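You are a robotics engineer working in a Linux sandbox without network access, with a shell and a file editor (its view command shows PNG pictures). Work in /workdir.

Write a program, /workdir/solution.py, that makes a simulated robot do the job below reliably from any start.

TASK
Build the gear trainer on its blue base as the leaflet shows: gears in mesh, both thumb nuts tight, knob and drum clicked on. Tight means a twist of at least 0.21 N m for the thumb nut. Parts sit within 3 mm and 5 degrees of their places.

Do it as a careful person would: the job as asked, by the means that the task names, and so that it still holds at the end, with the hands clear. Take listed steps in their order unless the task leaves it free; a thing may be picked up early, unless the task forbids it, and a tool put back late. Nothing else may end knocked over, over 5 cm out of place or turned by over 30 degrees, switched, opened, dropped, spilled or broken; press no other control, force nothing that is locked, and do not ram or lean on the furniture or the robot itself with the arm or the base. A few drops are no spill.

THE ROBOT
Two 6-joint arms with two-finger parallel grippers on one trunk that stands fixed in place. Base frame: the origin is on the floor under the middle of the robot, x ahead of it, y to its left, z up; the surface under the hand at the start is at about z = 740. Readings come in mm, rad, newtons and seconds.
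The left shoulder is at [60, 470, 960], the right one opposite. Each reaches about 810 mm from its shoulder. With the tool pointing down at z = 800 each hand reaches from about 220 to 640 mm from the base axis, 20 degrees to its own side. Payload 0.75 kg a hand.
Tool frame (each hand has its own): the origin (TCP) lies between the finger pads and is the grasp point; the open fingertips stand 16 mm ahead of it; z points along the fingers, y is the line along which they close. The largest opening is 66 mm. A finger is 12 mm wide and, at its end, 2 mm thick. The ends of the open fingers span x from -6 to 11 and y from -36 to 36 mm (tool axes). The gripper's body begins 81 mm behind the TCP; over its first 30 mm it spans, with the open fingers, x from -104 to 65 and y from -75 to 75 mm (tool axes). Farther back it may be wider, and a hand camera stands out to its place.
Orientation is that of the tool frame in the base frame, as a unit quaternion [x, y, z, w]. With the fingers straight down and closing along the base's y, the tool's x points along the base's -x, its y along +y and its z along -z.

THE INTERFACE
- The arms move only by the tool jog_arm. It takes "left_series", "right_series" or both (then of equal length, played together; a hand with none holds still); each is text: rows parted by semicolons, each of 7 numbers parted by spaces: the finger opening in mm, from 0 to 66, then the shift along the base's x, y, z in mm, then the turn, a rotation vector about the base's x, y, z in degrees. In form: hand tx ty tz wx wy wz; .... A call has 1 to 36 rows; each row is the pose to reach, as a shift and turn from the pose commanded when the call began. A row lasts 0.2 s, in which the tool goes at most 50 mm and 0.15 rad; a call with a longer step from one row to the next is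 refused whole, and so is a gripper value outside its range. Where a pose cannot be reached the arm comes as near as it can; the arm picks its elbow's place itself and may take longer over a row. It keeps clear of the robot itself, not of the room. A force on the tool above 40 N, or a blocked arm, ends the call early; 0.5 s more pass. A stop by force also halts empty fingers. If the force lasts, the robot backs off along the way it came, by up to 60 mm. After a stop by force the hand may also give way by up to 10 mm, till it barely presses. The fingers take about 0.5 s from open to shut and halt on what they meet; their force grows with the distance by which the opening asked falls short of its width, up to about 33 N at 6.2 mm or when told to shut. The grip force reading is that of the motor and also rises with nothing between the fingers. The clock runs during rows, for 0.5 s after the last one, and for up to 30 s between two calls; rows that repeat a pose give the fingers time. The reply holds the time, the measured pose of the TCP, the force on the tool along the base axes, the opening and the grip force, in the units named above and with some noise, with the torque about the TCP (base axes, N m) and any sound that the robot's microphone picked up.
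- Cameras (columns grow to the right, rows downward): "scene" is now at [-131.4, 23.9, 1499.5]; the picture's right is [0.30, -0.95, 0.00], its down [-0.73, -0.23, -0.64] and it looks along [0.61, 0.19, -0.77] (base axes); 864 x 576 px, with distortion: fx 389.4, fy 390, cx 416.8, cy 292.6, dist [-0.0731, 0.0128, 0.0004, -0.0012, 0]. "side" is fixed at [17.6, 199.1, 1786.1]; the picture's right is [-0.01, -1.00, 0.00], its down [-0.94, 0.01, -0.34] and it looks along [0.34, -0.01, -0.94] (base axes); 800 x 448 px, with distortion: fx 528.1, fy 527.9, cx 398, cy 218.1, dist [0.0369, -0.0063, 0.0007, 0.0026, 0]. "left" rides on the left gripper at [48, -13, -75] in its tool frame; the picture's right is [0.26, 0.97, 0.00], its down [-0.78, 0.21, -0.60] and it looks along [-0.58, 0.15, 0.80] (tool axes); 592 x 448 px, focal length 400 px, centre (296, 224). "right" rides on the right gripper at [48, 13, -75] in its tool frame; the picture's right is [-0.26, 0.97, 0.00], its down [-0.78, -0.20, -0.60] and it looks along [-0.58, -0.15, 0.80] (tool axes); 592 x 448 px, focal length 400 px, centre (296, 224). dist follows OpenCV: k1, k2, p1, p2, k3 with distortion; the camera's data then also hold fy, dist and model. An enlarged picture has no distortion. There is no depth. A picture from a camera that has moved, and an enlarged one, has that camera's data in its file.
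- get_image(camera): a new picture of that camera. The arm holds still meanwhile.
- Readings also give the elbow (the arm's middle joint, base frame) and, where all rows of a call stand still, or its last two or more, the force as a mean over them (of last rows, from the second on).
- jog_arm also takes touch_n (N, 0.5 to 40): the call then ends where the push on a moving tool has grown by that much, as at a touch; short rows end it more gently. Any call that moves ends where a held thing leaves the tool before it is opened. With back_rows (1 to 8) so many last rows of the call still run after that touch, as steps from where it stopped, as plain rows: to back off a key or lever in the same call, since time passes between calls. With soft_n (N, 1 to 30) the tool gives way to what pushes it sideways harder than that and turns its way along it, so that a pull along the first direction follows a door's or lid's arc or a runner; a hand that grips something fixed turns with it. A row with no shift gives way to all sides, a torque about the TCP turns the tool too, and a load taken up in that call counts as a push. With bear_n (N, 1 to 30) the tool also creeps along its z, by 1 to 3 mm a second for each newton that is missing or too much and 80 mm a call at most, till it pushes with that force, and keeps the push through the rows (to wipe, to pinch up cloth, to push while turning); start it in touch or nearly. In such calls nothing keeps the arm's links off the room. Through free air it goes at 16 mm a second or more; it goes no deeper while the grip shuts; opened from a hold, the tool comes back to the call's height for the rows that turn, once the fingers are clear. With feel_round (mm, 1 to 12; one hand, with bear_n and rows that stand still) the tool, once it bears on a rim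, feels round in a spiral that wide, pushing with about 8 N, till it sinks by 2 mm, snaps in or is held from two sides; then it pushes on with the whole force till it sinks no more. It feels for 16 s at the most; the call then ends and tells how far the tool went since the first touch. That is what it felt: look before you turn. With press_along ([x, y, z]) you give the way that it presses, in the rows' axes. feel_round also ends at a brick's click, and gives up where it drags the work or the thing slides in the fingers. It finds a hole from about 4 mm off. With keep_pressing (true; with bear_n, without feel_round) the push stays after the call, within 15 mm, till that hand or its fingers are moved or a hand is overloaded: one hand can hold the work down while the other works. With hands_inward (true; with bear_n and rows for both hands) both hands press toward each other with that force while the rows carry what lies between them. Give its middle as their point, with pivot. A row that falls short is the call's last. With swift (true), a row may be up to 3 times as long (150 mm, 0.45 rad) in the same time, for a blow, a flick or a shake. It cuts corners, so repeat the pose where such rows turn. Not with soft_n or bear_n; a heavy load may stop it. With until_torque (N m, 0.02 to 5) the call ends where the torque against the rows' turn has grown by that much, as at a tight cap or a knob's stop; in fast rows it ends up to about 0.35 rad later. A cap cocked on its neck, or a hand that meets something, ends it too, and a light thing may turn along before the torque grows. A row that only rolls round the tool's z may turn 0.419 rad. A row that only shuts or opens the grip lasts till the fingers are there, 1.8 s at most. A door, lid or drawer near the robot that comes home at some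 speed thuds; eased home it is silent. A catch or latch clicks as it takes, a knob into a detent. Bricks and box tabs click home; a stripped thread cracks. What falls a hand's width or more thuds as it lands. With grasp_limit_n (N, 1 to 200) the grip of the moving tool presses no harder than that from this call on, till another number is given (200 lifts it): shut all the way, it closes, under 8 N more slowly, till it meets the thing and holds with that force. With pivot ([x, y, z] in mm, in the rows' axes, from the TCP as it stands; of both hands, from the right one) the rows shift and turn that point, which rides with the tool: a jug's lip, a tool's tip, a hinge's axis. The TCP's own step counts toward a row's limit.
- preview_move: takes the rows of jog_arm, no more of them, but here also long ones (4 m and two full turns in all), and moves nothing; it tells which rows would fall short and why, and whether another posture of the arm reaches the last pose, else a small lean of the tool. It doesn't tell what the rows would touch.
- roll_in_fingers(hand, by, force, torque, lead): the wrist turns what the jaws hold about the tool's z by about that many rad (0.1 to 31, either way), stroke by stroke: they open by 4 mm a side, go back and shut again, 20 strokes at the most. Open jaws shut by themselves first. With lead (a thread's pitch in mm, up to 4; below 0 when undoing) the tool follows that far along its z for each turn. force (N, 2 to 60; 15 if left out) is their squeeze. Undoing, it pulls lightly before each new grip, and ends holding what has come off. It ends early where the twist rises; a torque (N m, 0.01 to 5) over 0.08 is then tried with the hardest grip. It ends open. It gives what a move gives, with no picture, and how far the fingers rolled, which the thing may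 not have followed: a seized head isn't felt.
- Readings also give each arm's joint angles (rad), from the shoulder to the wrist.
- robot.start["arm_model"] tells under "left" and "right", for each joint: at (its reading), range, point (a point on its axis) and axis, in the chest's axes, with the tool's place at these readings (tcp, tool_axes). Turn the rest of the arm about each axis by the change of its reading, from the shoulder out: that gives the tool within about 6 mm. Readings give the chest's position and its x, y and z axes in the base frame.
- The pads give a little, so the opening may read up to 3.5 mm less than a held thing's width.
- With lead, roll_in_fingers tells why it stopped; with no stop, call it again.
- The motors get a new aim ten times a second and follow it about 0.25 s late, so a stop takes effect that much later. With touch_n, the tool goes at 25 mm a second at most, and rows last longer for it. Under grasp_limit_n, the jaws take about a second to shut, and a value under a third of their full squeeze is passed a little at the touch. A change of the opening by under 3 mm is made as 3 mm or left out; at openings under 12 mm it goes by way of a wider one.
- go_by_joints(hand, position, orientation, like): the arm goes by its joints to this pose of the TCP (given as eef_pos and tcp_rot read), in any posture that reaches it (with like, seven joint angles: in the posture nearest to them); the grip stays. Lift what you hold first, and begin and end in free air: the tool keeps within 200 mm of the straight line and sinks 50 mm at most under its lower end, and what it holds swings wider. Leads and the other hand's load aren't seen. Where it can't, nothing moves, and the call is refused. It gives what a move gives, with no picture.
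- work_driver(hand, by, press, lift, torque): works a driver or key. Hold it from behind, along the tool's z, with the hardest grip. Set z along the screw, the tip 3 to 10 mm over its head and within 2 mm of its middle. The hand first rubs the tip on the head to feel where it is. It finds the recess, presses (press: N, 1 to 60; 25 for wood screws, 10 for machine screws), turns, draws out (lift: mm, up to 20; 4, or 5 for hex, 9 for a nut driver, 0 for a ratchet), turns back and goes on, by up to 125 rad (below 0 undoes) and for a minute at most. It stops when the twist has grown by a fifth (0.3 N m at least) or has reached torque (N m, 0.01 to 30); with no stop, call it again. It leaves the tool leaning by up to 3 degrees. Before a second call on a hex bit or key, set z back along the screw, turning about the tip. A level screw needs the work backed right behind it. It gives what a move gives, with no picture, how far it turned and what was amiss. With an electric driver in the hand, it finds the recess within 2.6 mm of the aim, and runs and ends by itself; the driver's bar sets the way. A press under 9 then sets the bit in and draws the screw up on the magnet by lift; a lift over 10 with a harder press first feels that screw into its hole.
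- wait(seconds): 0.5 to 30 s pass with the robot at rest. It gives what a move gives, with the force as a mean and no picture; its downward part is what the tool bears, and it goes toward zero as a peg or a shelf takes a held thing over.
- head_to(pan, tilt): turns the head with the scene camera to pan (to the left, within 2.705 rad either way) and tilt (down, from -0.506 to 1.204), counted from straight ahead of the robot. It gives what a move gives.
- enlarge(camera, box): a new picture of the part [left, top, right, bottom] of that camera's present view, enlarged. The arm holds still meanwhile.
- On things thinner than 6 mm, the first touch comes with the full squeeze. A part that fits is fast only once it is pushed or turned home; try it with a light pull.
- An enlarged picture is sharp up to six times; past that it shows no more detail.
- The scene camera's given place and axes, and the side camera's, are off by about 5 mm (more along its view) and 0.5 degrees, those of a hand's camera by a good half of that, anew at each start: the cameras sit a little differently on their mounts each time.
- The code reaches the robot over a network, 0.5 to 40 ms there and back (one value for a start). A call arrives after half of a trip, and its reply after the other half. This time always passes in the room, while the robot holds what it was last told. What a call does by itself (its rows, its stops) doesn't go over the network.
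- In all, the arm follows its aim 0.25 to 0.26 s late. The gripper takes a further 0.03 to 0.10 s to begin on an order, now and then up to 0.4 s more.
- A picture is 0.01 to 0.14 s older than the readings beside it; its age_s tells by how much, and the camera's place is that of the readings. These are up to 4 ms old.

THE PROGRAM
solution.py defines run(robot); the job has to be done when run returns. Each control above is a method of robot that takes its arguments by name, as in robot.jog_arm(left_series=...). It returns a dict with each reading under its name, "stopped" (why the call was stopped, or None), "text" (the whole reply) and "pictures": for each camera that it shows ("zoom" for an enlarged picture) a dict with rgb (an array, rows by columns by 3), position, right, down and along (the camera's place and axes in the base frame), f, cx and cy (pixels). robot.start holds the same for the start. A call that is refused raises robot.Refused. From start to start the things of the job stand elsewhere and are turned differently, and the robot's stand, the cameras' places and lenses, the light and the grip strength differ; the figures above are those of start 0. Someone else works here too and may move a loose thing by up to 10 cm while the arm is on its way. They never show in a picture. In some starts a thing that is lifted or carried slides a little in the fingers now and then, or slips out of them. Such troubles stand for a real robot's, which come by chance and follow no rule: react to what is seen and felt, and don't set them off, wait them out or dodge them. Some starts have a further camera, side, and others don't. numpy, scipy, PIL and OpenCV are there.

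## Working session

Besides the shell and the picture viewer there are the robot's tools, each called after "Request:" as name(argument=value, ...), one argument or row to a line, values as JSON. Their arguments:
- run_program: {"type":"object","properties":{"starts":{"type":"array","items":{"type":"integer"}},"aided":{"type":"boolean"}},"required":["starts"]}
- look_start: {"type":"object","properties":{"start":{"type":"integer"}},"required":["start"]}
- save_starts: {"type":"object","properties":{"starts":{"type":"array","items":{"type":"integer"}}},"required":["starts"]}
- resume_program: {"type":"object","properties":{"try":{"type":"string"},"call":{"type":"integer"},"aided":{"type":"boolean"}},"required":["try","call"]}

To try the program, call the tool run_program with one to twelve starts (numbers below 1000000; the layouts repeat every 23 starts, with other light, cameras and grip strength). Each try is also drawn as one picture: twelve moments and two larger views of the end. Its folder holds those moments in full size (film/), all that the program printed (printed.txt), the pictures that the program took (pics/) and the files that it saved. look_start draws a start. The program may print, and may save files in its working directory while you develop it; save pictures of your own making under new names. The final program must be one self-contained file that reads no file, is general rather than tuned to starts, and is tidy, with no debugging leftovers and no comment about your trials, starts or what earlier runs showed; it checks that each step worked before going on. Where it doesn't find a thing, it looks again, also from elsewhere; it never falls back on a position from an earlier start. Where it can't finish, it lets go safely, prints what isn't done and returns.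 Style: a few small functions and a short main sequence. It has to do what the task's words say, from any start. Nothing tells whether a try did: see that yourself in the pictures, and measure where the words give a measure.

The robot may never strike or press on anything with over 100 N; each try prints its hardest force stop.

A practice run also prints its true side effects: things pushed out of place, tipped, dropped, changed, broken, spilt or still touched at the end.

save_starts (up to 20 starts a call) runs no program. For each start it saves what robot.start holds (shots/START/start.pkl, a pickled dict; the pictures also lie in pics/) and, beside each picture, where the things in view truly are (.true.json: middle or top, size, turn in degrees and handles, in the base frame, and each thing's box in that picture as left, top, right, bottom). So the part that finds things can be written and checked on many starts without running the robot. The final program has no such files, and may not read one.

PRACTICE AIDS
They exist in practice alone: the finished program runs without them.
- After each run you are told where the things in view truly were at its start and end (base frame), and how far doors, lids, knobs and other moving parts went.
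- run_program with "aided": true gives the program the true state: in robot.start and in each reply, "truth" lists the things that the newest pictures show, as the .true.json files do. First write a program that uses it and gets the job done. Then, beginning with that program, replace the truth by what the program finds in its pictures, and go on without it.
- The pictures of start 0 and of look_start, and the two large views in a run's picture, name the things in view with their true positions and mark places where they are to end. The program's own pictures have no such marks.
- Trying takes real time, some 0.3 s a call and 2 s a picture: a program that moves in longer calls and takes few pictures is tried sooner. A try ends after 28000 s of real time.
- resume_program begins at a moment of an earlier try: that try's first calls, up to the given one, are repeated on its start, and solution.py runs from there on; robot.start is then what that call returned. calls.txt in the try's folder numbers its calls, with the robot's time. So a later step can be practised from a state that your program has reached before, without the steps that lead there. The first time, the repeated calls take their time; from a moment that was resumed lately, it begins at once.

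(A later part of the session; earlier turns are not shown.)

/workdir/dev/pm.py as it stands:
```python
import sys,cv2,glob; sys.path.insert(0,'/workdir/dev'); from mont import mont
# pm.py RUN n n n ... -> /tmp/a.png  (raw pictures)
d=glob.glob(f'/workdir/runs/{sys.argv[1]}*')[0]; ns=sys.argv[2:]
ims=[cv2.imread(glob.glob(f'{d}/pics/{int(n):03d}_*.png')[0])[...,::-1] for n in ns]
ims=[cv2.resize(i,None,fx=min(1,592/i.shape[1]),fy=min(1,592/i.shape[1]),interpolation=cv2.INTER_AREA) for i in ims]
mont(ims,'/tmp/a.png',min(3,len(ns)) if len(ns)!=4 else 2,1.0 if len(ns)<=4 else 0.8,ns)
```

Request:
run_program(
  starts=[238,239,240,241,242,243,244,245,246,247,248,249],
)

```text
start 238: the program ran to its end; ended at 1469 s after 697 calls; force stops 0; side effects: none; picture: runs/056_start238/film.png
truly, at the start (base frame, mm): brass bush middle [310.0, 212.0, 748.0], turned -145.0 degrees; brass bush middle [322.0, 283.0, 748.0], turned -82.0 degrees; brass bush middle [240.0, 419.0, 748.0], turned 124.0 degrees; brass bush middle [250.0, 59.0, 748.0], turned -71.0 degrees; brass bush middle [609.0, 163.0, 748.0], turned 112.0 degrees; brass bush middle [357.0, 419.0, 748.0], turned -88.0 degrees; red gear shaft middle [524.0, 220.0, 782.0], turned 131.0 degrees; white gear shaft middle [605.0, 343.0, 772.0], turned -109.0 degrees; green gear shaft middle [434.0, 244.0, 770.0], turned -13.0 degrees; bearing bridge middle [345.0, 33.0, 745.0], turned -94.0 degrees; spacer pillar middle [349.0, -266.0, 762.0], turned 118.0 degrees; spacer pillar middle [414.0, -158.0, 762.0], turned 9.0 degrees; thumb nut middle [545.0, 57.0, 747.0], turned -57.0 degrees; thumb nut middle [619.0, -35.0, 747.0], turned -118.0 degrees; hand knob middle [639.0, -167.0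, 748.0], turned -84.0 degrees; output drum middle [657.0, -235.0, 748.0], turned 116.0 degrees
truly, at the end (base frame, mm): brass bush middle [447.0, 60.0, 757.0], turned -110.0 degrees; brass bush middle [447.0, 60.0, 811.0], turned -32.0 degrees; brass bush middle [447.0, 108.0, 811.0], turned 170.0 degrees; brass bush middle [447.0, 12.0, 757.0], turned -5.0 degrees; brass bush middle [447.0, 12.0, 811.0], turned 92.0 degrees; brass bush middle [447.0, 108.0, 757.0], turned -128.0 degrees; red gear shaft middle [448.0, 108.0, 792.0], turned 120.0 degrees; white gear shaft middle [446.0, 60.0, 786.0], turned -93.0 degrees; green gear shaft middle [447.0, 12.0, 792.0], turned 3.0 degrees; bearing bridge middle [447.0, 59.0, 806.0], turned -90.0 degrees; spacer pillar middle [447.0, -45.0, 780.0], turned 77.0 degrees; spacer pillar middle [447.0, 163.0, 780.0], turned 84.0 degrees; thumb nut middle [447.0, 164.0, 818.0], turned -41.0 degrees; thumb nut middle [447.0, -44.0, 818.0], turned -47.0 degrees; hand knob middle [448.0, 108.0, 831.0], turned -37.0 degrees; output drum middle [447.0, 12.0, 831.0], turned 145.0 degrees

start 239: the program ran to its end; ended at 1814 s after 824 calls; force stops 0; side effects: none; picture: runs/056_start239/film.png
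truly, at the start (base frame, mm): brass bush middle [299.0, 110.0, 748.0], turned 35.0 degrees; brass bush middle [389.0, 255.0, 748.0], turned -137.0 degrees; brass bush middle [369.0, -177.0, 748.0], turned -56.0 degrees; brass bush middle [357.0, 315.0, 748.0], turned 32.0 degrees; brass bush middle [654.0, 144.0, 748.0], turned 179.0 degrees; brass bush middle [274.0, 215.0, 748.0], turned -159.0 degrees; red gear shaft middle [492.0, 222.0, 765.0], turned 140.0 degrees; white gear shaft middle [547.0, 388.0, 776.0], turned 154.0 degrees; green gear shaft middle [349.0, 395.0, 782.0], turned 108.0 degrees; bearing bridge middle [374.0, 34.0, 745.0], turned 80.0 degrees; spacer pillar middle [301.0, -165.0, 762.0], turned 101.0 degrees; spacer pillar middle [628.0, -17.0, 762.0], turned 77.0 degrees; thumb nut middle [582.0, -305.0, 747.0], turned -91.0 degrees; thumb nut middle [487.0, -331.0, 747.0], turned -68.0 degrees; hand knob middle [565.0, -191.0, 748.0], turned 118.0 degrees; output drum middle [326.0, -267.0, 748.0], turned 53.0 degrees
truly, at the end (base frame, mm): brass bush middle [497.0, 58.0, 757.0], turned 116.0 degrees; brass bush middle [497.0, 9.0, 811.0], turned 60.0 degrees; brass bush middle [497.0, -38.0, 757.0], turned -18.0 degrees; brass bush middle [497.0, 10.0, 757.0], turned -130.0 degrees; brass bush middle [497.0, -39.0, 811.0], turned 158.0 degrees; brass bush middle [497.0, 58.0, 811.0], turned -102.0 degrees; red gear shaft middle [497.0, 58.0, 792.0], turned -27.0 degrees; white gear shaft middle [497.0, 10.0, 786.0], turned 105.0 degrees; green gear shaft middle [497.0, -39.0, 792.0], turned -80.0 degrees; bearing bridge middle [497.0, 10.0, 806.0], turned -90.0 degrees; spacer pillar middle [497.0, 114.0, 780.0], turned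 85.0 degrees; spacer pillar middle [497.0, -94.0, 780.0], turned 132.0 degrees; thumb nut middle [497.0, 114.0, 818.0], turned 8.0 degrees; thumb nut middle [497.0, -94.0, 818.0], turned -50.0 degrees; hand knob middle [497.0, 58.0, 831.0], turned 87.0 degrees; output drum middle [497.0, -39.0, 831.0], turned 153.0 degrees
Trying again: the bridge isn't where it was
Trying again: the thumb nut slipped out of the fingers
Trying again: the thumb nut has moved

start 240: the program ran to its end; ended at 1444 s after 650 calls; force stops 0; side effects: none; picture: runs/056_start240/film.png
truly, at the start (base frame, mm): brass bush middle [437.0, 157.0, 748.0], turned 7.0 degrees; brass bush middle [352.0, -82.0, 748.0], turned 127.0 degrees; brass bush middle [236.0, 168.0, 748.0], turned 123.0 degrees; brass bush middle [290.0, 57.0, 748.0], turned -154.0 degrees; brass bush middle [588.0, -256.0, 748.0], turned 93.0 degrees; brass bush middle [343.0, 4.0, 748.0], turned 136.0 degrees; red gear shaft middle [561.0, -88.0, 782.0], turned 111.0 degrees; white gear shaft middle [654.0, 44.0, 776.0], turned 99.0 degrees; green gear shaft middle [384.0, -5.0, 770.0], turned -23.0 degrees; bearing bridge middle [306.0, -267.0, 745.0], turned -58.0 degrees; spacer pillar middle [470.0, -476.0, 762.0], turned 135.0 degrees; spacer pillar middle [428.0, -440.0, 762.0], turned -87.0 degrees; thumb nut middle [563.0, -365.0, 747.0], turned -168.0 degrees; thumb nut middle [282.0, -618.0, 747.0], turned 52.0 degrees; hand knob middle [405.0, -590.0, 748.0], turned 61.0 degrees; output drum middle [313.0, -437.0, 748.0], turned 119.0 degrees
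truly, at the end (base frame, mm): brass bush middle [447.0, -288.0, 811.0], turned -51.0 degrees; brass bush middle [447.0, -240.0, 757.0], turned 102.0 degrees; brass bush middle [447.0, -192.0, 811.0], turned 133.0 degrees; brass bush middle [447.0, -192.0, 757.0], turned 180.0 degrees; brass bush middle [448.0, -240.0, 811.0], turned 101.0 degrees; brass bush middle [447.0, -288.0, 757.0], turned 57.0 degrees; red gear shaft middle [447.0, -192.0, 792.0], turned 126.0 degrees; white gear shaft middle [448.0, -240.0, 786.0], turned -2.0 degrees; green gear shaft middle [447.0, -288.0, 792.0], turned -36.0 degrees; bearing bridge middle [447.0, -240.0, 806.0], turned -90.0 degrees; spacer pillar middle [447.0, -136.0, 780.0], turned 176.0 degrees; spacer pillar middle [447.0, -344.0, 780.0], turned -74.0 degrees; thumb nut middle [447.0, -136.0, 818.0], turned -131.0 degrees; thumb nut middle [447.0, -344.0, 818.0], turned 106.0 degrees; hand knob middle [447.0, -192.0, 831.0], turned 117.0 degrees; output drum middle [447.0, -288.0, 831.0], turned 127.0 degrees
Trying again: the bush isn't where it was

start 241: the program ran to its end; ended at 1570 s after 750 calls; force stops 0; side effects: none; picture: runs/056_start241/film.png
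truly, at the start (base frame, mm): brass bush middle [315.0, 206.0, 748.0], turned 91.0 degrees; brass bush middle [593.0, -39.0, 748.0], turned 75.0 degrees; brass bush middle [318.0, 87.0, 748.0], turned -141.0 degrees; brass bush middle [358.0, -122.0, 748.0], turned -71.0 degrees; brass bush middle [393.0, 187.0, 748.0], turned -63.0 degrees; brass bush middle [409.0, -70.0, 748.0], turned 163.0 degrees; red gear shaft middle [314.0, -244.0, 782.0], turned -116.0 degrees; white gear shaft middle [653.0, 128.0, 772.0], turned -48.0 degrees; green gear shaft middle [449.0, 117.0, 782.0], turned 9.0 degrees; bearing bridge middle [550.0, -451.0, 745.0], turned 91.0 degrees; spacer pillar middle [394.0, -194.0, 762.0], turned -136.0 degrees; spacer pillar middle [372.0, -251.0, 762.0], turned 25.0 degrees; thumb nut middle [623.0, -377.0, 747.0], turned 90.0 degrees; thumb nut middle [608.0, -266.0, 747.0], turned 135.0 degrees; hand knob middle [393.0, -446.0, 748.0], turned 174.0 degrees; output drum middle [646.0, -203.0, 748.0], turned 115.0 degrees
truly, at the end (base frame, mm): brass bush middle [497.0, -238.0, 811.0], turned 147.0 degrees; brass bush middle [497.0, -190.0, 811.0], turned 110.0 degrees; brass bush middle [497.0, -238.0, 757.0], turned 153.0 degrees; brass bush middle [497.0, -190.0, 757.0], turned -92.0 degrees; brass bush middle [497.0, -142.0, 811.0], turned -107.0 degrees; brass bush middle [497.0, -142.0, 757.0], turned 157.0 degrees; red gear shaft middle [497.0, -142.0, 792.0], turned -124.0 degrees; white gear shaft middle [497.0, -190.0, 786.0], turned 111.0 degrees; green gear shaft middle [497.0, -238.0, 792.0], turned 58.0 degrees; bearing bridge middle [496.0, -190.0, 806.0], turned 90.0 degrees; spacer pillar middle [497.0, -86.0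, 780.0], turned -115.0 degrees; spacer pillar middle [497.0, -294.0, 780.0], turned 8.0 degrees; thumb nut middle [497.0, -86.0, 818.0], turned 108.0 degrees; thumb nut middle [497.0, -294.0, 818.0], turned 138.0 degrees; hand knob middle [497.0, -142.0, 831.0], turned 159.0 degrees; output drum middle [497.0, -238.0, 831.0], turned 104.0 degrees

start 242: the program ran to its end; ended at 1516 s after 676 calls; force stops 0; side effects: none; picture: runs/056_start242/film.png
truly, at the start (base frame, mm): brass bush middle [344.0, 391.0, 748.0], turned 41.0 degrees; brass bush middle [566.0, 410.0, 748.0], turned -19.0 degrees; brass bush middle [281.0, 271.0, 748.0], turned 140.0 degrees; brass bush middle [629.0, 140.0, 748.0], turned -73.0 degrees; brass bush middle [297.0, 130.0, 748.0], turned 152.0 degrees; brass bush middle [293.0, 65.0, 748.0], turned 4.0 degrees; red gear shaft middle [351.0, 247.0, 782.0], turned 78.0 degrees; white gear shaft middle [437.0, 320.0, 772.0], turned -59.0 degrees; green gear shaft middle [483.0, 178.0, 782.0], turned 43.0 degrees; bearing bridge middle [383.0, -88.0, 745.0], turned 102.0 degrees; spacer pillar middle [295.0, -163.0, 762.0], turned 127.0 degrees; spacer pillar middle [520.0, -130.0, 762.0], turned -104.0 degrees; thumb nut middle [602.0, -243.0, 747.0], turned -35.0 degrees; thumb nut middle [612.0, 48.0, 747.0], turned -159.0 degrees; hand knob middle [636.0, -55.0, 748.0], turned -60.0 degrees; output drum middle [468.0, -203.0, 748.0], turned 153.0 degrees
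truly, at the end (base frame, mm): brass bush middle [497.0, 10.0, 811.0], turned 147.0 degrees; brass bush middle [497.0, 10.0, 757.0], turned -28.0 degrees; brass bush middle [497.0, 58.0, 811.0], turned -153.0 degrees; brass bush middle [497.0, -38.0, 811.0], turned -90.0 degrees; brass bush middle [497.0, -38.0, 757.0], turned 102.0 degrees; brass bush middle [497.0, 58.0, 757.0], turned 78.0 degrees; red gear shaft middle [497.0, 58.0, 792.0], turned 36.0 degrees; white gear shaft middle [497.0, 10.0, 786.0], turned 51.0 degrees; green gear shaft middle [497.0, -38.0, 792.0], turned -49.0 degrees; bearing bridge middle [497.0, 10.0, 806.0], turned 90.0 degrees; spacer pillar middle [497.0, 114.0, 780.0], turned 107.0 degrees; spacer pillar middle [497.0, -94.0, 780.0], turned -120.0 degrees; thumb nut middle [497.0, -94.0, 818.0], turned -17.0 degrees; thumb nut middle [497.0, 114.0, 818.0], turned 97.0 degrees; hand knob middle [497.0, 58.0, 831.0], turned -60.0 degrees; output drum middle [497.0, -38.0, 831.0], turned 131.0 degrees
Trying again: the bush isn't where it was

start 243: the program ran to its end; ended at 1614 s after 735 calls; force stops 0; side effects: none; picture: runs/056_start243/film.png
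truly, at the start (base frame, mm): brass bush middle [544.0, 179.0, 748.0], turned -20.0 degrees; brass bush middle [673.0, 108.0, 748.0], turned 7.0 degrees; brass bush middle [292.0, -24.0, 748.0], turned 37.0 degrees; brass bush middle [381.0, 91.0, 748.0], turned 147.0 degrees; brass bush middle [381.0, -6.0, 748.0], turned 135.0 degrees; brass bush middle [283.0, 167.0, 748.0], turned 13.0 degrees; red gear shaft middle [605.0, 33.0, 782.0], turned -9.0 degrees; white gear shaft middle [641.0, 194.0, 772.0], turned -135.0 degrees; green gear shaft middle [704.0, 343.0, 782.0], turned 135.0 degrees; bearing bridge middle [370.0, 266.0, 745.0], turned -84.0 degrees; spacer pillar middle [542.0, -298.0, 762.0], turned -146.0 degrees; spacer pillar middle [552.0, -147.0, 762.0], turned -83.0 degrees; thumb nut middle [645.0, -230.0, 747.0], turned -103.0 degrees; thumb nut middle [356.0, -75.0, 747.0], turned -154.0 degrees; hand knob middle [591.0, -43.0, 748.0], turned 69.0 degrees; output drum middle [453.0, -194.0, 748.0], turned 84.0 degrees
truly, at the end (base frame, mm): brass bush middle [497.0, 10.0, 811.0], turned -7.0 degrees; brass bush middle [497.0, -38.0, 811.0], turned -24.0 degrees; brass bush middle [497.0, 10.0, 757.0], turned 58.0 degrees; brass bush middle [497.0, -38.0, 757.0], turned 106.0 degrees; brass bush middle [497.0, 58.0, 757.0], turned 178.0 degrees; brass bush middle [497.0, 58.0, 811.0], turned 78.0 degrees; red gear shaft middle [497.0, 58.0, 792.0], turned -52.0 degrees; white gear shaft middle [497.0, 10.0, 786.0], turned -59.0 degrees; green gear shaft middle [497.0, -38.0, 792.0], turned 108.0 degrees; bearing bridge middle [497.0, 10.0, 806.0], turned 90.0 degrees; spacer pillar middle [497.0, 113.0, 780.0], turned -77.0 degrees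; spacer pillar middle [497.0, -94.0, 780.0], turned -78.0 degrees; thumb nut middle [497.0, -94.0, 818.0], turned -100.0 degrees; thumb nut middle [497.0, 114.0, 818.0], turned -123.0 degrees; hand knob middle [497.0, 58.0, 831.0], turned 119.0 degrees; output drum middle [497.0, -38.0, 831.0], turned 60.0 degrees

start 244: the program ran to its end; ended at 1707 s after 807 calls; force stops 0; side effects: none; picture: runs/056_start244/film.png
truly, at the start (base frame, mm): brass bush middle [712.0, 338.0, 748.0], turned 27.0 degrees; brass bush middle [373.0, 393.0, 748.0], turned 145.0 degrees; brass bush middle [339.0, 207.0, 748.0], turned -84.0 degrees; brass bush middle [330.0, 91.0, 748.0], turned 147.0 degrees; brass bush middle [555.0, 175.0, 748.0], turned 113.0 degrees; brass bush middle [573.0, 56.0, 748.0], turned -173.0 degrees; red gear shaft middle [423.0, 201.0, 782.0], turned 73.0 degrees; white gear shaft middle [373.0, 308.0, 776.0], turned -52.0 degrees; green gear shaft middle [644.0, 64.0, 782.0], turned 167.0 degrees; bearing bridge middle [332.0, -83.0, 745.0], turned -85.0 degrees; spacer pillar middle [457.0, -155.0, 762.0], turned 126.0 degrees; spacer pillar middle [274.0, -32.0, 762.0], turned -174.0 degrees; thumb nut middle [589.0, -57.0, 747.0], turned 16.0 degrees; thumb nut middle [524.0, -343.0, 747.0], turned 100.0 degrees; hand knob middle [513.0, -198.0, 748.0], turned 173.0 degrees; output drum middle [512.0, -287.0, 748.0], turned 76.0 degrees
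truly, at the end (base frame, mm): brass bush middle [497.0, -38.0, 811.0], turned -6.0 degrees; brass bush middle [497.0, -38.0, 757.0], turned -38.0 degrees; brass bush middle [497.0, 10.0, 811.0], turned 110.0 degrees; brass bush middle [497.0, 58.0, 757.0], turned -161.0 degrees; brass bush middle [497.0, 10.0, 757.0], turned 108.0 degrees; brass bush middle [497.0, 58.0, 811.0], turned -158.0 degrees; red gear shaft middle [497.0, 58.0, 792.0], turned 44.0 degrees; white gear shaft middle [497.0, 10.0, 786.0], turned 172.0 degrees; green gear shaft middle [497.0, -38.0, 792.0], turned 149.0 degrees; bearing bridge middle [497.0, 10.0, 806.0], turned 90.0 degrees; spacer pillar middle [497.0, -94.0, 780.0], turned 133.0 degrees; spacer pillar middle [497.0, 114.0, 780.0], turned -145.0 degrees; thumb nut middle [497.0, -94.0, 818.0], turned 49.0 degrees; thumb nut middle [497.0, 114.0, 818.0], turned 43.0 degrees; hand knob middle [497.0, 58.0, 831.0], turned 122.0 degrees; output drum middle [497.0, -38.0, 831.0], turned 131.0 degrees
Trying again: the bush isn't where it was

start 245: the program ran to its end; ended at 1486 s after 686 calls; force stops 0; side effects: none; picture: runs/056_start245/film.png
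truly, at the start (base frame, mm): brass bush middle [256.0, 123.0, 748.0], turned 92.0 degrees; brass bush middle [213.0, 257.0, 748.0], turned -148.0 degrees; brass bush middle [252.0, 50.0, 748.0], turned -103.0 degrees; brass bush middle [274.0, 310.0, 748.0], turned -51.0 degrees; brass bush middle [208.0, -34.0, 748.0], turned -53.0 degrees; brass bush middle [556.0, 172.0, 748.0], turned -128.0 degrees; red gear shaft middle [530.0, 58.0, 782.0], turned 148.0 degrees; white gear shaft middle [406.0, 93.0, 776.0], turned -8.0 degrees; green gear shaft middle [494.0, -60.0, 770.0], turned -127.0 degrees; bearing bridge middle [316.0, -4.0, 745.0], turned -90.0 degrees; spacer pillar middle [239.0, -291.0, 762.0], turned 102.0 degrees; spacer pillar middle [571.0, -371.0, 762.0], turned 48.0 degrees; thumb nut middle [563.0, -143.0, 747.0], turned -11.0 degrees; thumb nut middle [234.0, -243.0, 747.0], turned -168.0 degrees; hand knob middle [536.0, -272.0, 748.0], turned -70.0 degrees; output drum middle [350.0, -344.0, 748.0], turned -42.0 degrees
truly, at the end (base frame, mm): brass bush middle [397.0, -138.0, 757.0], turned 136.0 degrees; brass bush middle [397.0, -138.0, 811.0], turned 47.0 degrees; brass bush middle [397.0, -43.0, 811.0], turned -15.0 degrees; brass bush middle [397.0, -90.0, 811.0], turned 79.0 degrees; brass bush middle [397.0, -90.0, 757.0], turned -121.0 degrees; brass bush middle [397.0, -42.0, 757.0], turned -123.0 degrees; red gear shaft middle [397.0, -42.0, 792.0], turned 136.0 degrees; white gear shaft middle [397.0, -90.0, 786.0], turned -84.0 degrees; green gear shaft middle [397.0, -138.0, 792.0], turned 178.0 degrees; bearing bridge middle [397.0, -90.0, 806.0], turned -90.0 degrees; spacer pillar middle [397.0, -194.0, 780.0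], turned 106.0 degrees; spacer pillar middle [397.0, 14.0, 780.0], turned 96.0 degrees; thumb nut middle [397.0, 14.0, 818.0], turned -2.0 degrees; thumb nut middle [397.0, -194.0, 818.0], turned -150.0 degrees; hand knob middle [397.0, -42.0, 831.0], turned -40.0 degrees; output drum middle [397.0, -138.0, 831.0], turned -23.0 degrees
Trying again: the bush isn't where it was

start 246: the program ran to its end; ended at 1621 s after 750 calls; force stops 0; side effects: none; picture: runs/056_start246/film.png
truly, at the start (base frame, mm): brass bush middle [388.0, -14.0, 748.0], turned -49.0 degrees; brass bush middle [371.0, 186.0, 748.0], turned -105.0 degrees; brass bush middle [351.0, -76.0, 748.0], turned -18.0 degrees; brass bush middle [473.0, 195.0, 748.0], turned 133.0 degrees; brass bush middle [654.0, -206.0, 748.0], turned 42.0 degrees; brass bush middle [385.0, -152.0, 748.0], turned 19.0 degrees; red gear shaft middle [295.0, 195.0, 782.0], turned 16.0 degrees; white gear shaft middle [579.0, -6.0, 772.0], turned -42.0 degrees; green gear shaft middle [386.0, 96.0, 782.0], turned 68.0 degrees; bearing bridge middle [396.0, -315.0, 745.0], turned -62.0 degrees; spacer pillar middle [555.0, -228.0, 762.0], turned 156.0 degrees; spacer pillar middle [291.0, -361.0, 762.0], turned -35.0 degrees; thumb nut middle [640.0, -265.0, 747.0], turned -147.0 degrees; thumb nut middle [660.0, -508.0, 747.0], turned 1.0 degrees; hand knob middle [391.0, -579.0, 748.0], turned -34.0 degrees; output drum middle [592.0, -432.0, 748.0], turned -6.0 degrees
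truly, at the end (base frame, mm): brass bush middle [497.0, -238.0, 757.0], turned -84.0 degrees; brass bush middle [497.0, -142.0, 757.0], turned -46.0 degrees; brass bush middle [497.0, -238.0, 811.0], turned 68.0 degrees; brass bush middle [497.0, -190.0, 811.0], turned 55.0 degrees; brass bush middle [497.0, -190.0, 757.0], turned 10.0 degrees; red gear shaft middle [497.0, -142.0, 792.0], turned 41.0 degrees; white gear shaft middle [497.0, -190.0, 786.0], turned 30.0 degrees; green gear shaft middle [497.0, -238.0, 792.0], turned 108.0 degrees; bearing bridge middle [497.0, -190.0, 806.0], turned -90.0 degrees; spacer pillar middle [497.0, -294.0, 780.0], turned 151.0 degrees; spacer pillar middle [497.0, -86.0, 780.0], turned 58.0 degrees; thumb nut middle [497.0, -294.0, 818.0], turned -141.0 degrees; thumb nut middle [497.0, -86.0, 818.0], turned 36.0 degrees; hand knob middle [497.0, -142.0, 831.0], turned 20.0 degrees; output drum middle [497.0, -238.0, 831.0], turned 16.0 degrees; red lead middle [359.0, -790.0, 743.0]

start 247: the program ran to its end; ended at 1641 s after 754 calls; force stops 0; side effects: none; picture: runs/056_start247/film.png
truly, at the start (base frame, mm): brass bush middle [294.0, 184.0, 748.0], turned 53.0 degrees; brass bush middle [430.0, 285.0, 748.0], turned -169.0 degrees; brass bush middle [327.0, 316.0, 748.0], turned -138.0 degrees; brass bush middle [496.0, 187.0, 748.0], turned 137.0 degrees; brass bush middle [628.0, 195.0, 748.0], turned -147.0 degrees; brass bush middle [309.0, 60.0, 748.0], turned 34.0 degrees; red gear shaft middle [609.0, 44.0, 782.0], turned 53.0 degrees; white gear shaft middle [435.0, 395.0, 776.0], turned 146.0 degrees; green gear shaft middle [635.0, 351.0, 782.0], turned 85.0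 degrees; bearing bridge middle [392.0, 89.0, 745.0], turned 83.0 degrees; spacer pillar middle [322.0, -234.0, 762.0], turned 63.0 degrees; spacer pillar middle [602.0, -318.0, 762.0], turned -24.0 degrees; thumb nut middle [431.0, -222.0, 747.0], turned -48.0 degrees; thumb nut middle [626.0, -39.0, 747.0], turned 81.0 degrees; hand knob middle [577.0, -161.0, 748.0], turned 99.0 degrees; output drum middle [354.0, -106.0, 748.0], turned -5.0 degrees
truly, at the end (base frame, mm): brass bush middle [497.0, 58.0, 811.0], turned -7.0 degrees; brass bush middle [497.0, -38.0, 757.0], turned 31.0 degrees; brass bush middle [497.0, -38.0, 811.0], turned 56.0 degrees; brass bush middle [497.0, 10.0, 757.0], turned 151.0 degrees; brass bush middle [497.0, 10.0, 811.0], turned -175.0 degrees; brass bush middle [497.0, 58.0, 757.0], turned 91.0 degrees; red gear shaft middle [497.0, 58.0, 792.0], turned 58.0 degrees; white gear shaft middle [497.0, 10.0, 786.0], turned 74.0 degrees; green gear shaft middle [497.0, -38.0, 792.0], turned 10.0 degrees; bearing bridge middle [497.0, 10.0, 806.0], turned -90.0 degrees; spacer pillar middle [497.0, 114.0, 780.0], turned 106.0 degrees; spacer pillar middle [497.0, -94.0, 780.0], turned 0.0 degrees; thumb nut middle [497.0, 114.0, 818.0], turned -121.0 degrees; thumb nut middle [497.0, -94.0, 818.0], turned 92.0 degrees; hand knob middle [497.0, 58.0, 831.0], turned 90.0 degrees; output drum middle [497.0, -38.0, 831.0], turned -49.0 degrees

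start 248: the program ran to its end; ended at 1827 s after 808 calls; force stops 0; side effects: none; picture: runs/056_start248/film.png
truly, at the start (base frame, mm): brass bush middle [441.0, 46.0, 748.0], turned 123.0 degrees; brass bush middle [474.0, 145.0, 748.0], turned 176.0 degrees; brass bush middle [374.0, 147.0, 748.0], turned 155.0 degrees; brass bush middle [328.0, -132.0, 748.0], turned 52.0 degrees; brass bush middle [445.0, 232.0, 748.0], turned -14.0 degrees; brass bush middle [338.0, -238.0, 748.0], turned -168.0 degrees; red gear shaft middle [620.0, -48.0, 782.0], turned 70.0 degrees; white gear shaft middle [706.0, 98.0, 772.0], turned 140.0 degrees; green gear shaft middle [529.0, 244.0, 782.0], turned -177.0 degrees; bearing bridge middle [424.0, -138.0, 745.0], turned 92.0 degrees; spacer pillar middle [545.0, -351.0, 762.0], turned 3.0 degrees; spacer pillar middle [594.0, -427.0, 762.0], turned -130.0 degrees; thumb nut middle [615.0, -302.0, 747.0], turned 88.0 degrees; thumb nut middle [386.0, -442.0, 747.0], turned -111.0 degrees; hand knob middle [345.0, -334.0, 748.0], turned -135.0 degrees; output drum middle [472.0, -368.0, 748.0], turned 116.0 degrees
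truly, at the end (base frame, mm): brass bush middle [547.0, -188.0, 757.0], turned 89.0 degrees; brass bush middle [547.0, -92.0, 811.0], turned 142.0 degrees; brass bush middle [547.0, -140.0, 811.0], turned 169.0 degrees; brass bush middle [547.0, -140.0, 757.0], turned 47.0 degrees; brass bush middle [547.0, -188.0, 811.0], turned -61.0 degrees; brass bush middle [547.0, -92.0, 757.0], turned 134.0 degrees; red gear shaft middle [547.0, -92.0, 792.0], turned 96.0 degrees; white gear shaft middle [547.0, -140.0, 786.0], turned 175.0 degrees; green gear shaft middle [547.0, -188.0, 792.0], turned -86.0 degrees; bearing bridge middle [547.0, -139.0, 806.0], turned -90.0 degrees; spacer pillar middle [547.0, -36.0, 780.0], turned -107.0 degrees; spacer pillar middle [547.0, -244.0, 780.0], turned -110.0 degrees; thumb nut middle [547.0, -244.0, 818.0], turned 101.0 degrees; thumb nut middle [547.0, -36.0, 818.0], turned 131.0 degrees; hand knob middle [547.0, -92.0, 831.0], turned 165.0 degrees; output drum middle [547.0, -188.0, 831.0], turned 131.0 degrees
Trying again: the bush isn't where it was

start 249: the program ran to its end; ended at 1551 s after 734 calls; force stops 0; side effects: none; picture: runs/056_start249/film.png
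truly, at the start (base frame, mm): brass bush middle [693.0, 276.0, 748.0], turned 89.0 degrees; brass bush middle [378.0, 275.0, 748.0], turned 59.0 degrees; brass bush middle [345.0, 210.0, 748.0], turned 51.0 degrees; brass bush middle [301.0, 288.0, 748.0], turned 164.0 degrees; brass bush middle [346.0, 87.0, 748.0], turned 71.0 degrees; brass bush middle [326.0, 425.0, 748.0], turned 82.0 degrees; red gear shaft middle [358.0, 341.0, 782.0], turned -14.0 degrees; white gear shaft middle [466.0, 245.0, 776.0], turned -20.0 degrees; green gear shaft middle [603.0, 195.0, 782.0], turned -32.0 degrees; bearing bridge middle [336.0, -82.0, 745.0], turned -44.0 degrees; spacer pillar middle [581.0, -155.0, 762.0], turned 50.0 degrees; spacer pillar middle [567.0, -20.0, 762.0], turned 96.0 degrees; thumb nut middle [297.0, -222.0, 747.0], turned -97.0 degrees; thumb nut middle [477.0, -212.0, 747.0], turned 102.0 degrees; hand knob middle [388.0, -249.0, 748.0], turned 114.0 degrees; output drum middle [558.0, 30.0, 748.0], turned 83.0 degrees
truly, at the end (base frame, mm): brass bush middle [446.0, 12.0, 811.0], turned 21.0 degrees; brass bush middle [447.0, 12.0, 757.0], turned -8.0 degrees; brass bush middle [447.0, 108.0, 757.0], turned 52.0 degrees; brass bush middle [447.0, 60.0, 811.0], turned 74.0 degrees; brass bush middle [447.0, 60.0, 757.0], turned 72.0 degrees; brass bush middle [447.0, 108.0, 811.0], turned 52.0 degrees; red gear shaft middle [447.0, 108.0, 792.0], turned -17.0 degrees; white gear shaft middle [447.0, 60.0, 786.0], turned -44.0 degrees; green gear shaft middle [447.0, 12.0, 792.0], turned -65.0 degrees; bearing bridge middle [447.0, 60.0, 806.0], turned -90.0 degrees; spacer pillar middle [447.0, -44.0, 780.0], turned 65.0 degrees;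 spacer pillar middle [447.0, 164.0, 780.0], turned 27.0 degrees; thumb nut middle [447.0, 164.0, 818.0], turned -65.0 degrees; thumb nut middle [447.0, -44.0, 818.0], turned 112.0 degrees; hand knob middle [447.0, 108.0, 831.0], turned -65.0 degrees; output drum middle [447.0, 12.0, 831.0], turned 78.0 degrees
```

```bash
cd /workdir; ls runs/056_start246/pics | grep png | tail -12 | tr '\n' ' '; python dev/pm.py 056_start246 $(ls runs/056_start246/pics | grep png | tail -12 | head -6 | cut -d_ -f1 | tr '\n' ' ')
```

```text
739_right.png 741_right.png 749_right.png 751_right.png 762_right.png 764_right.png 772_right.png 774_right.png 779_right.png 781_right.png 794_right.png 796_right.png 
```

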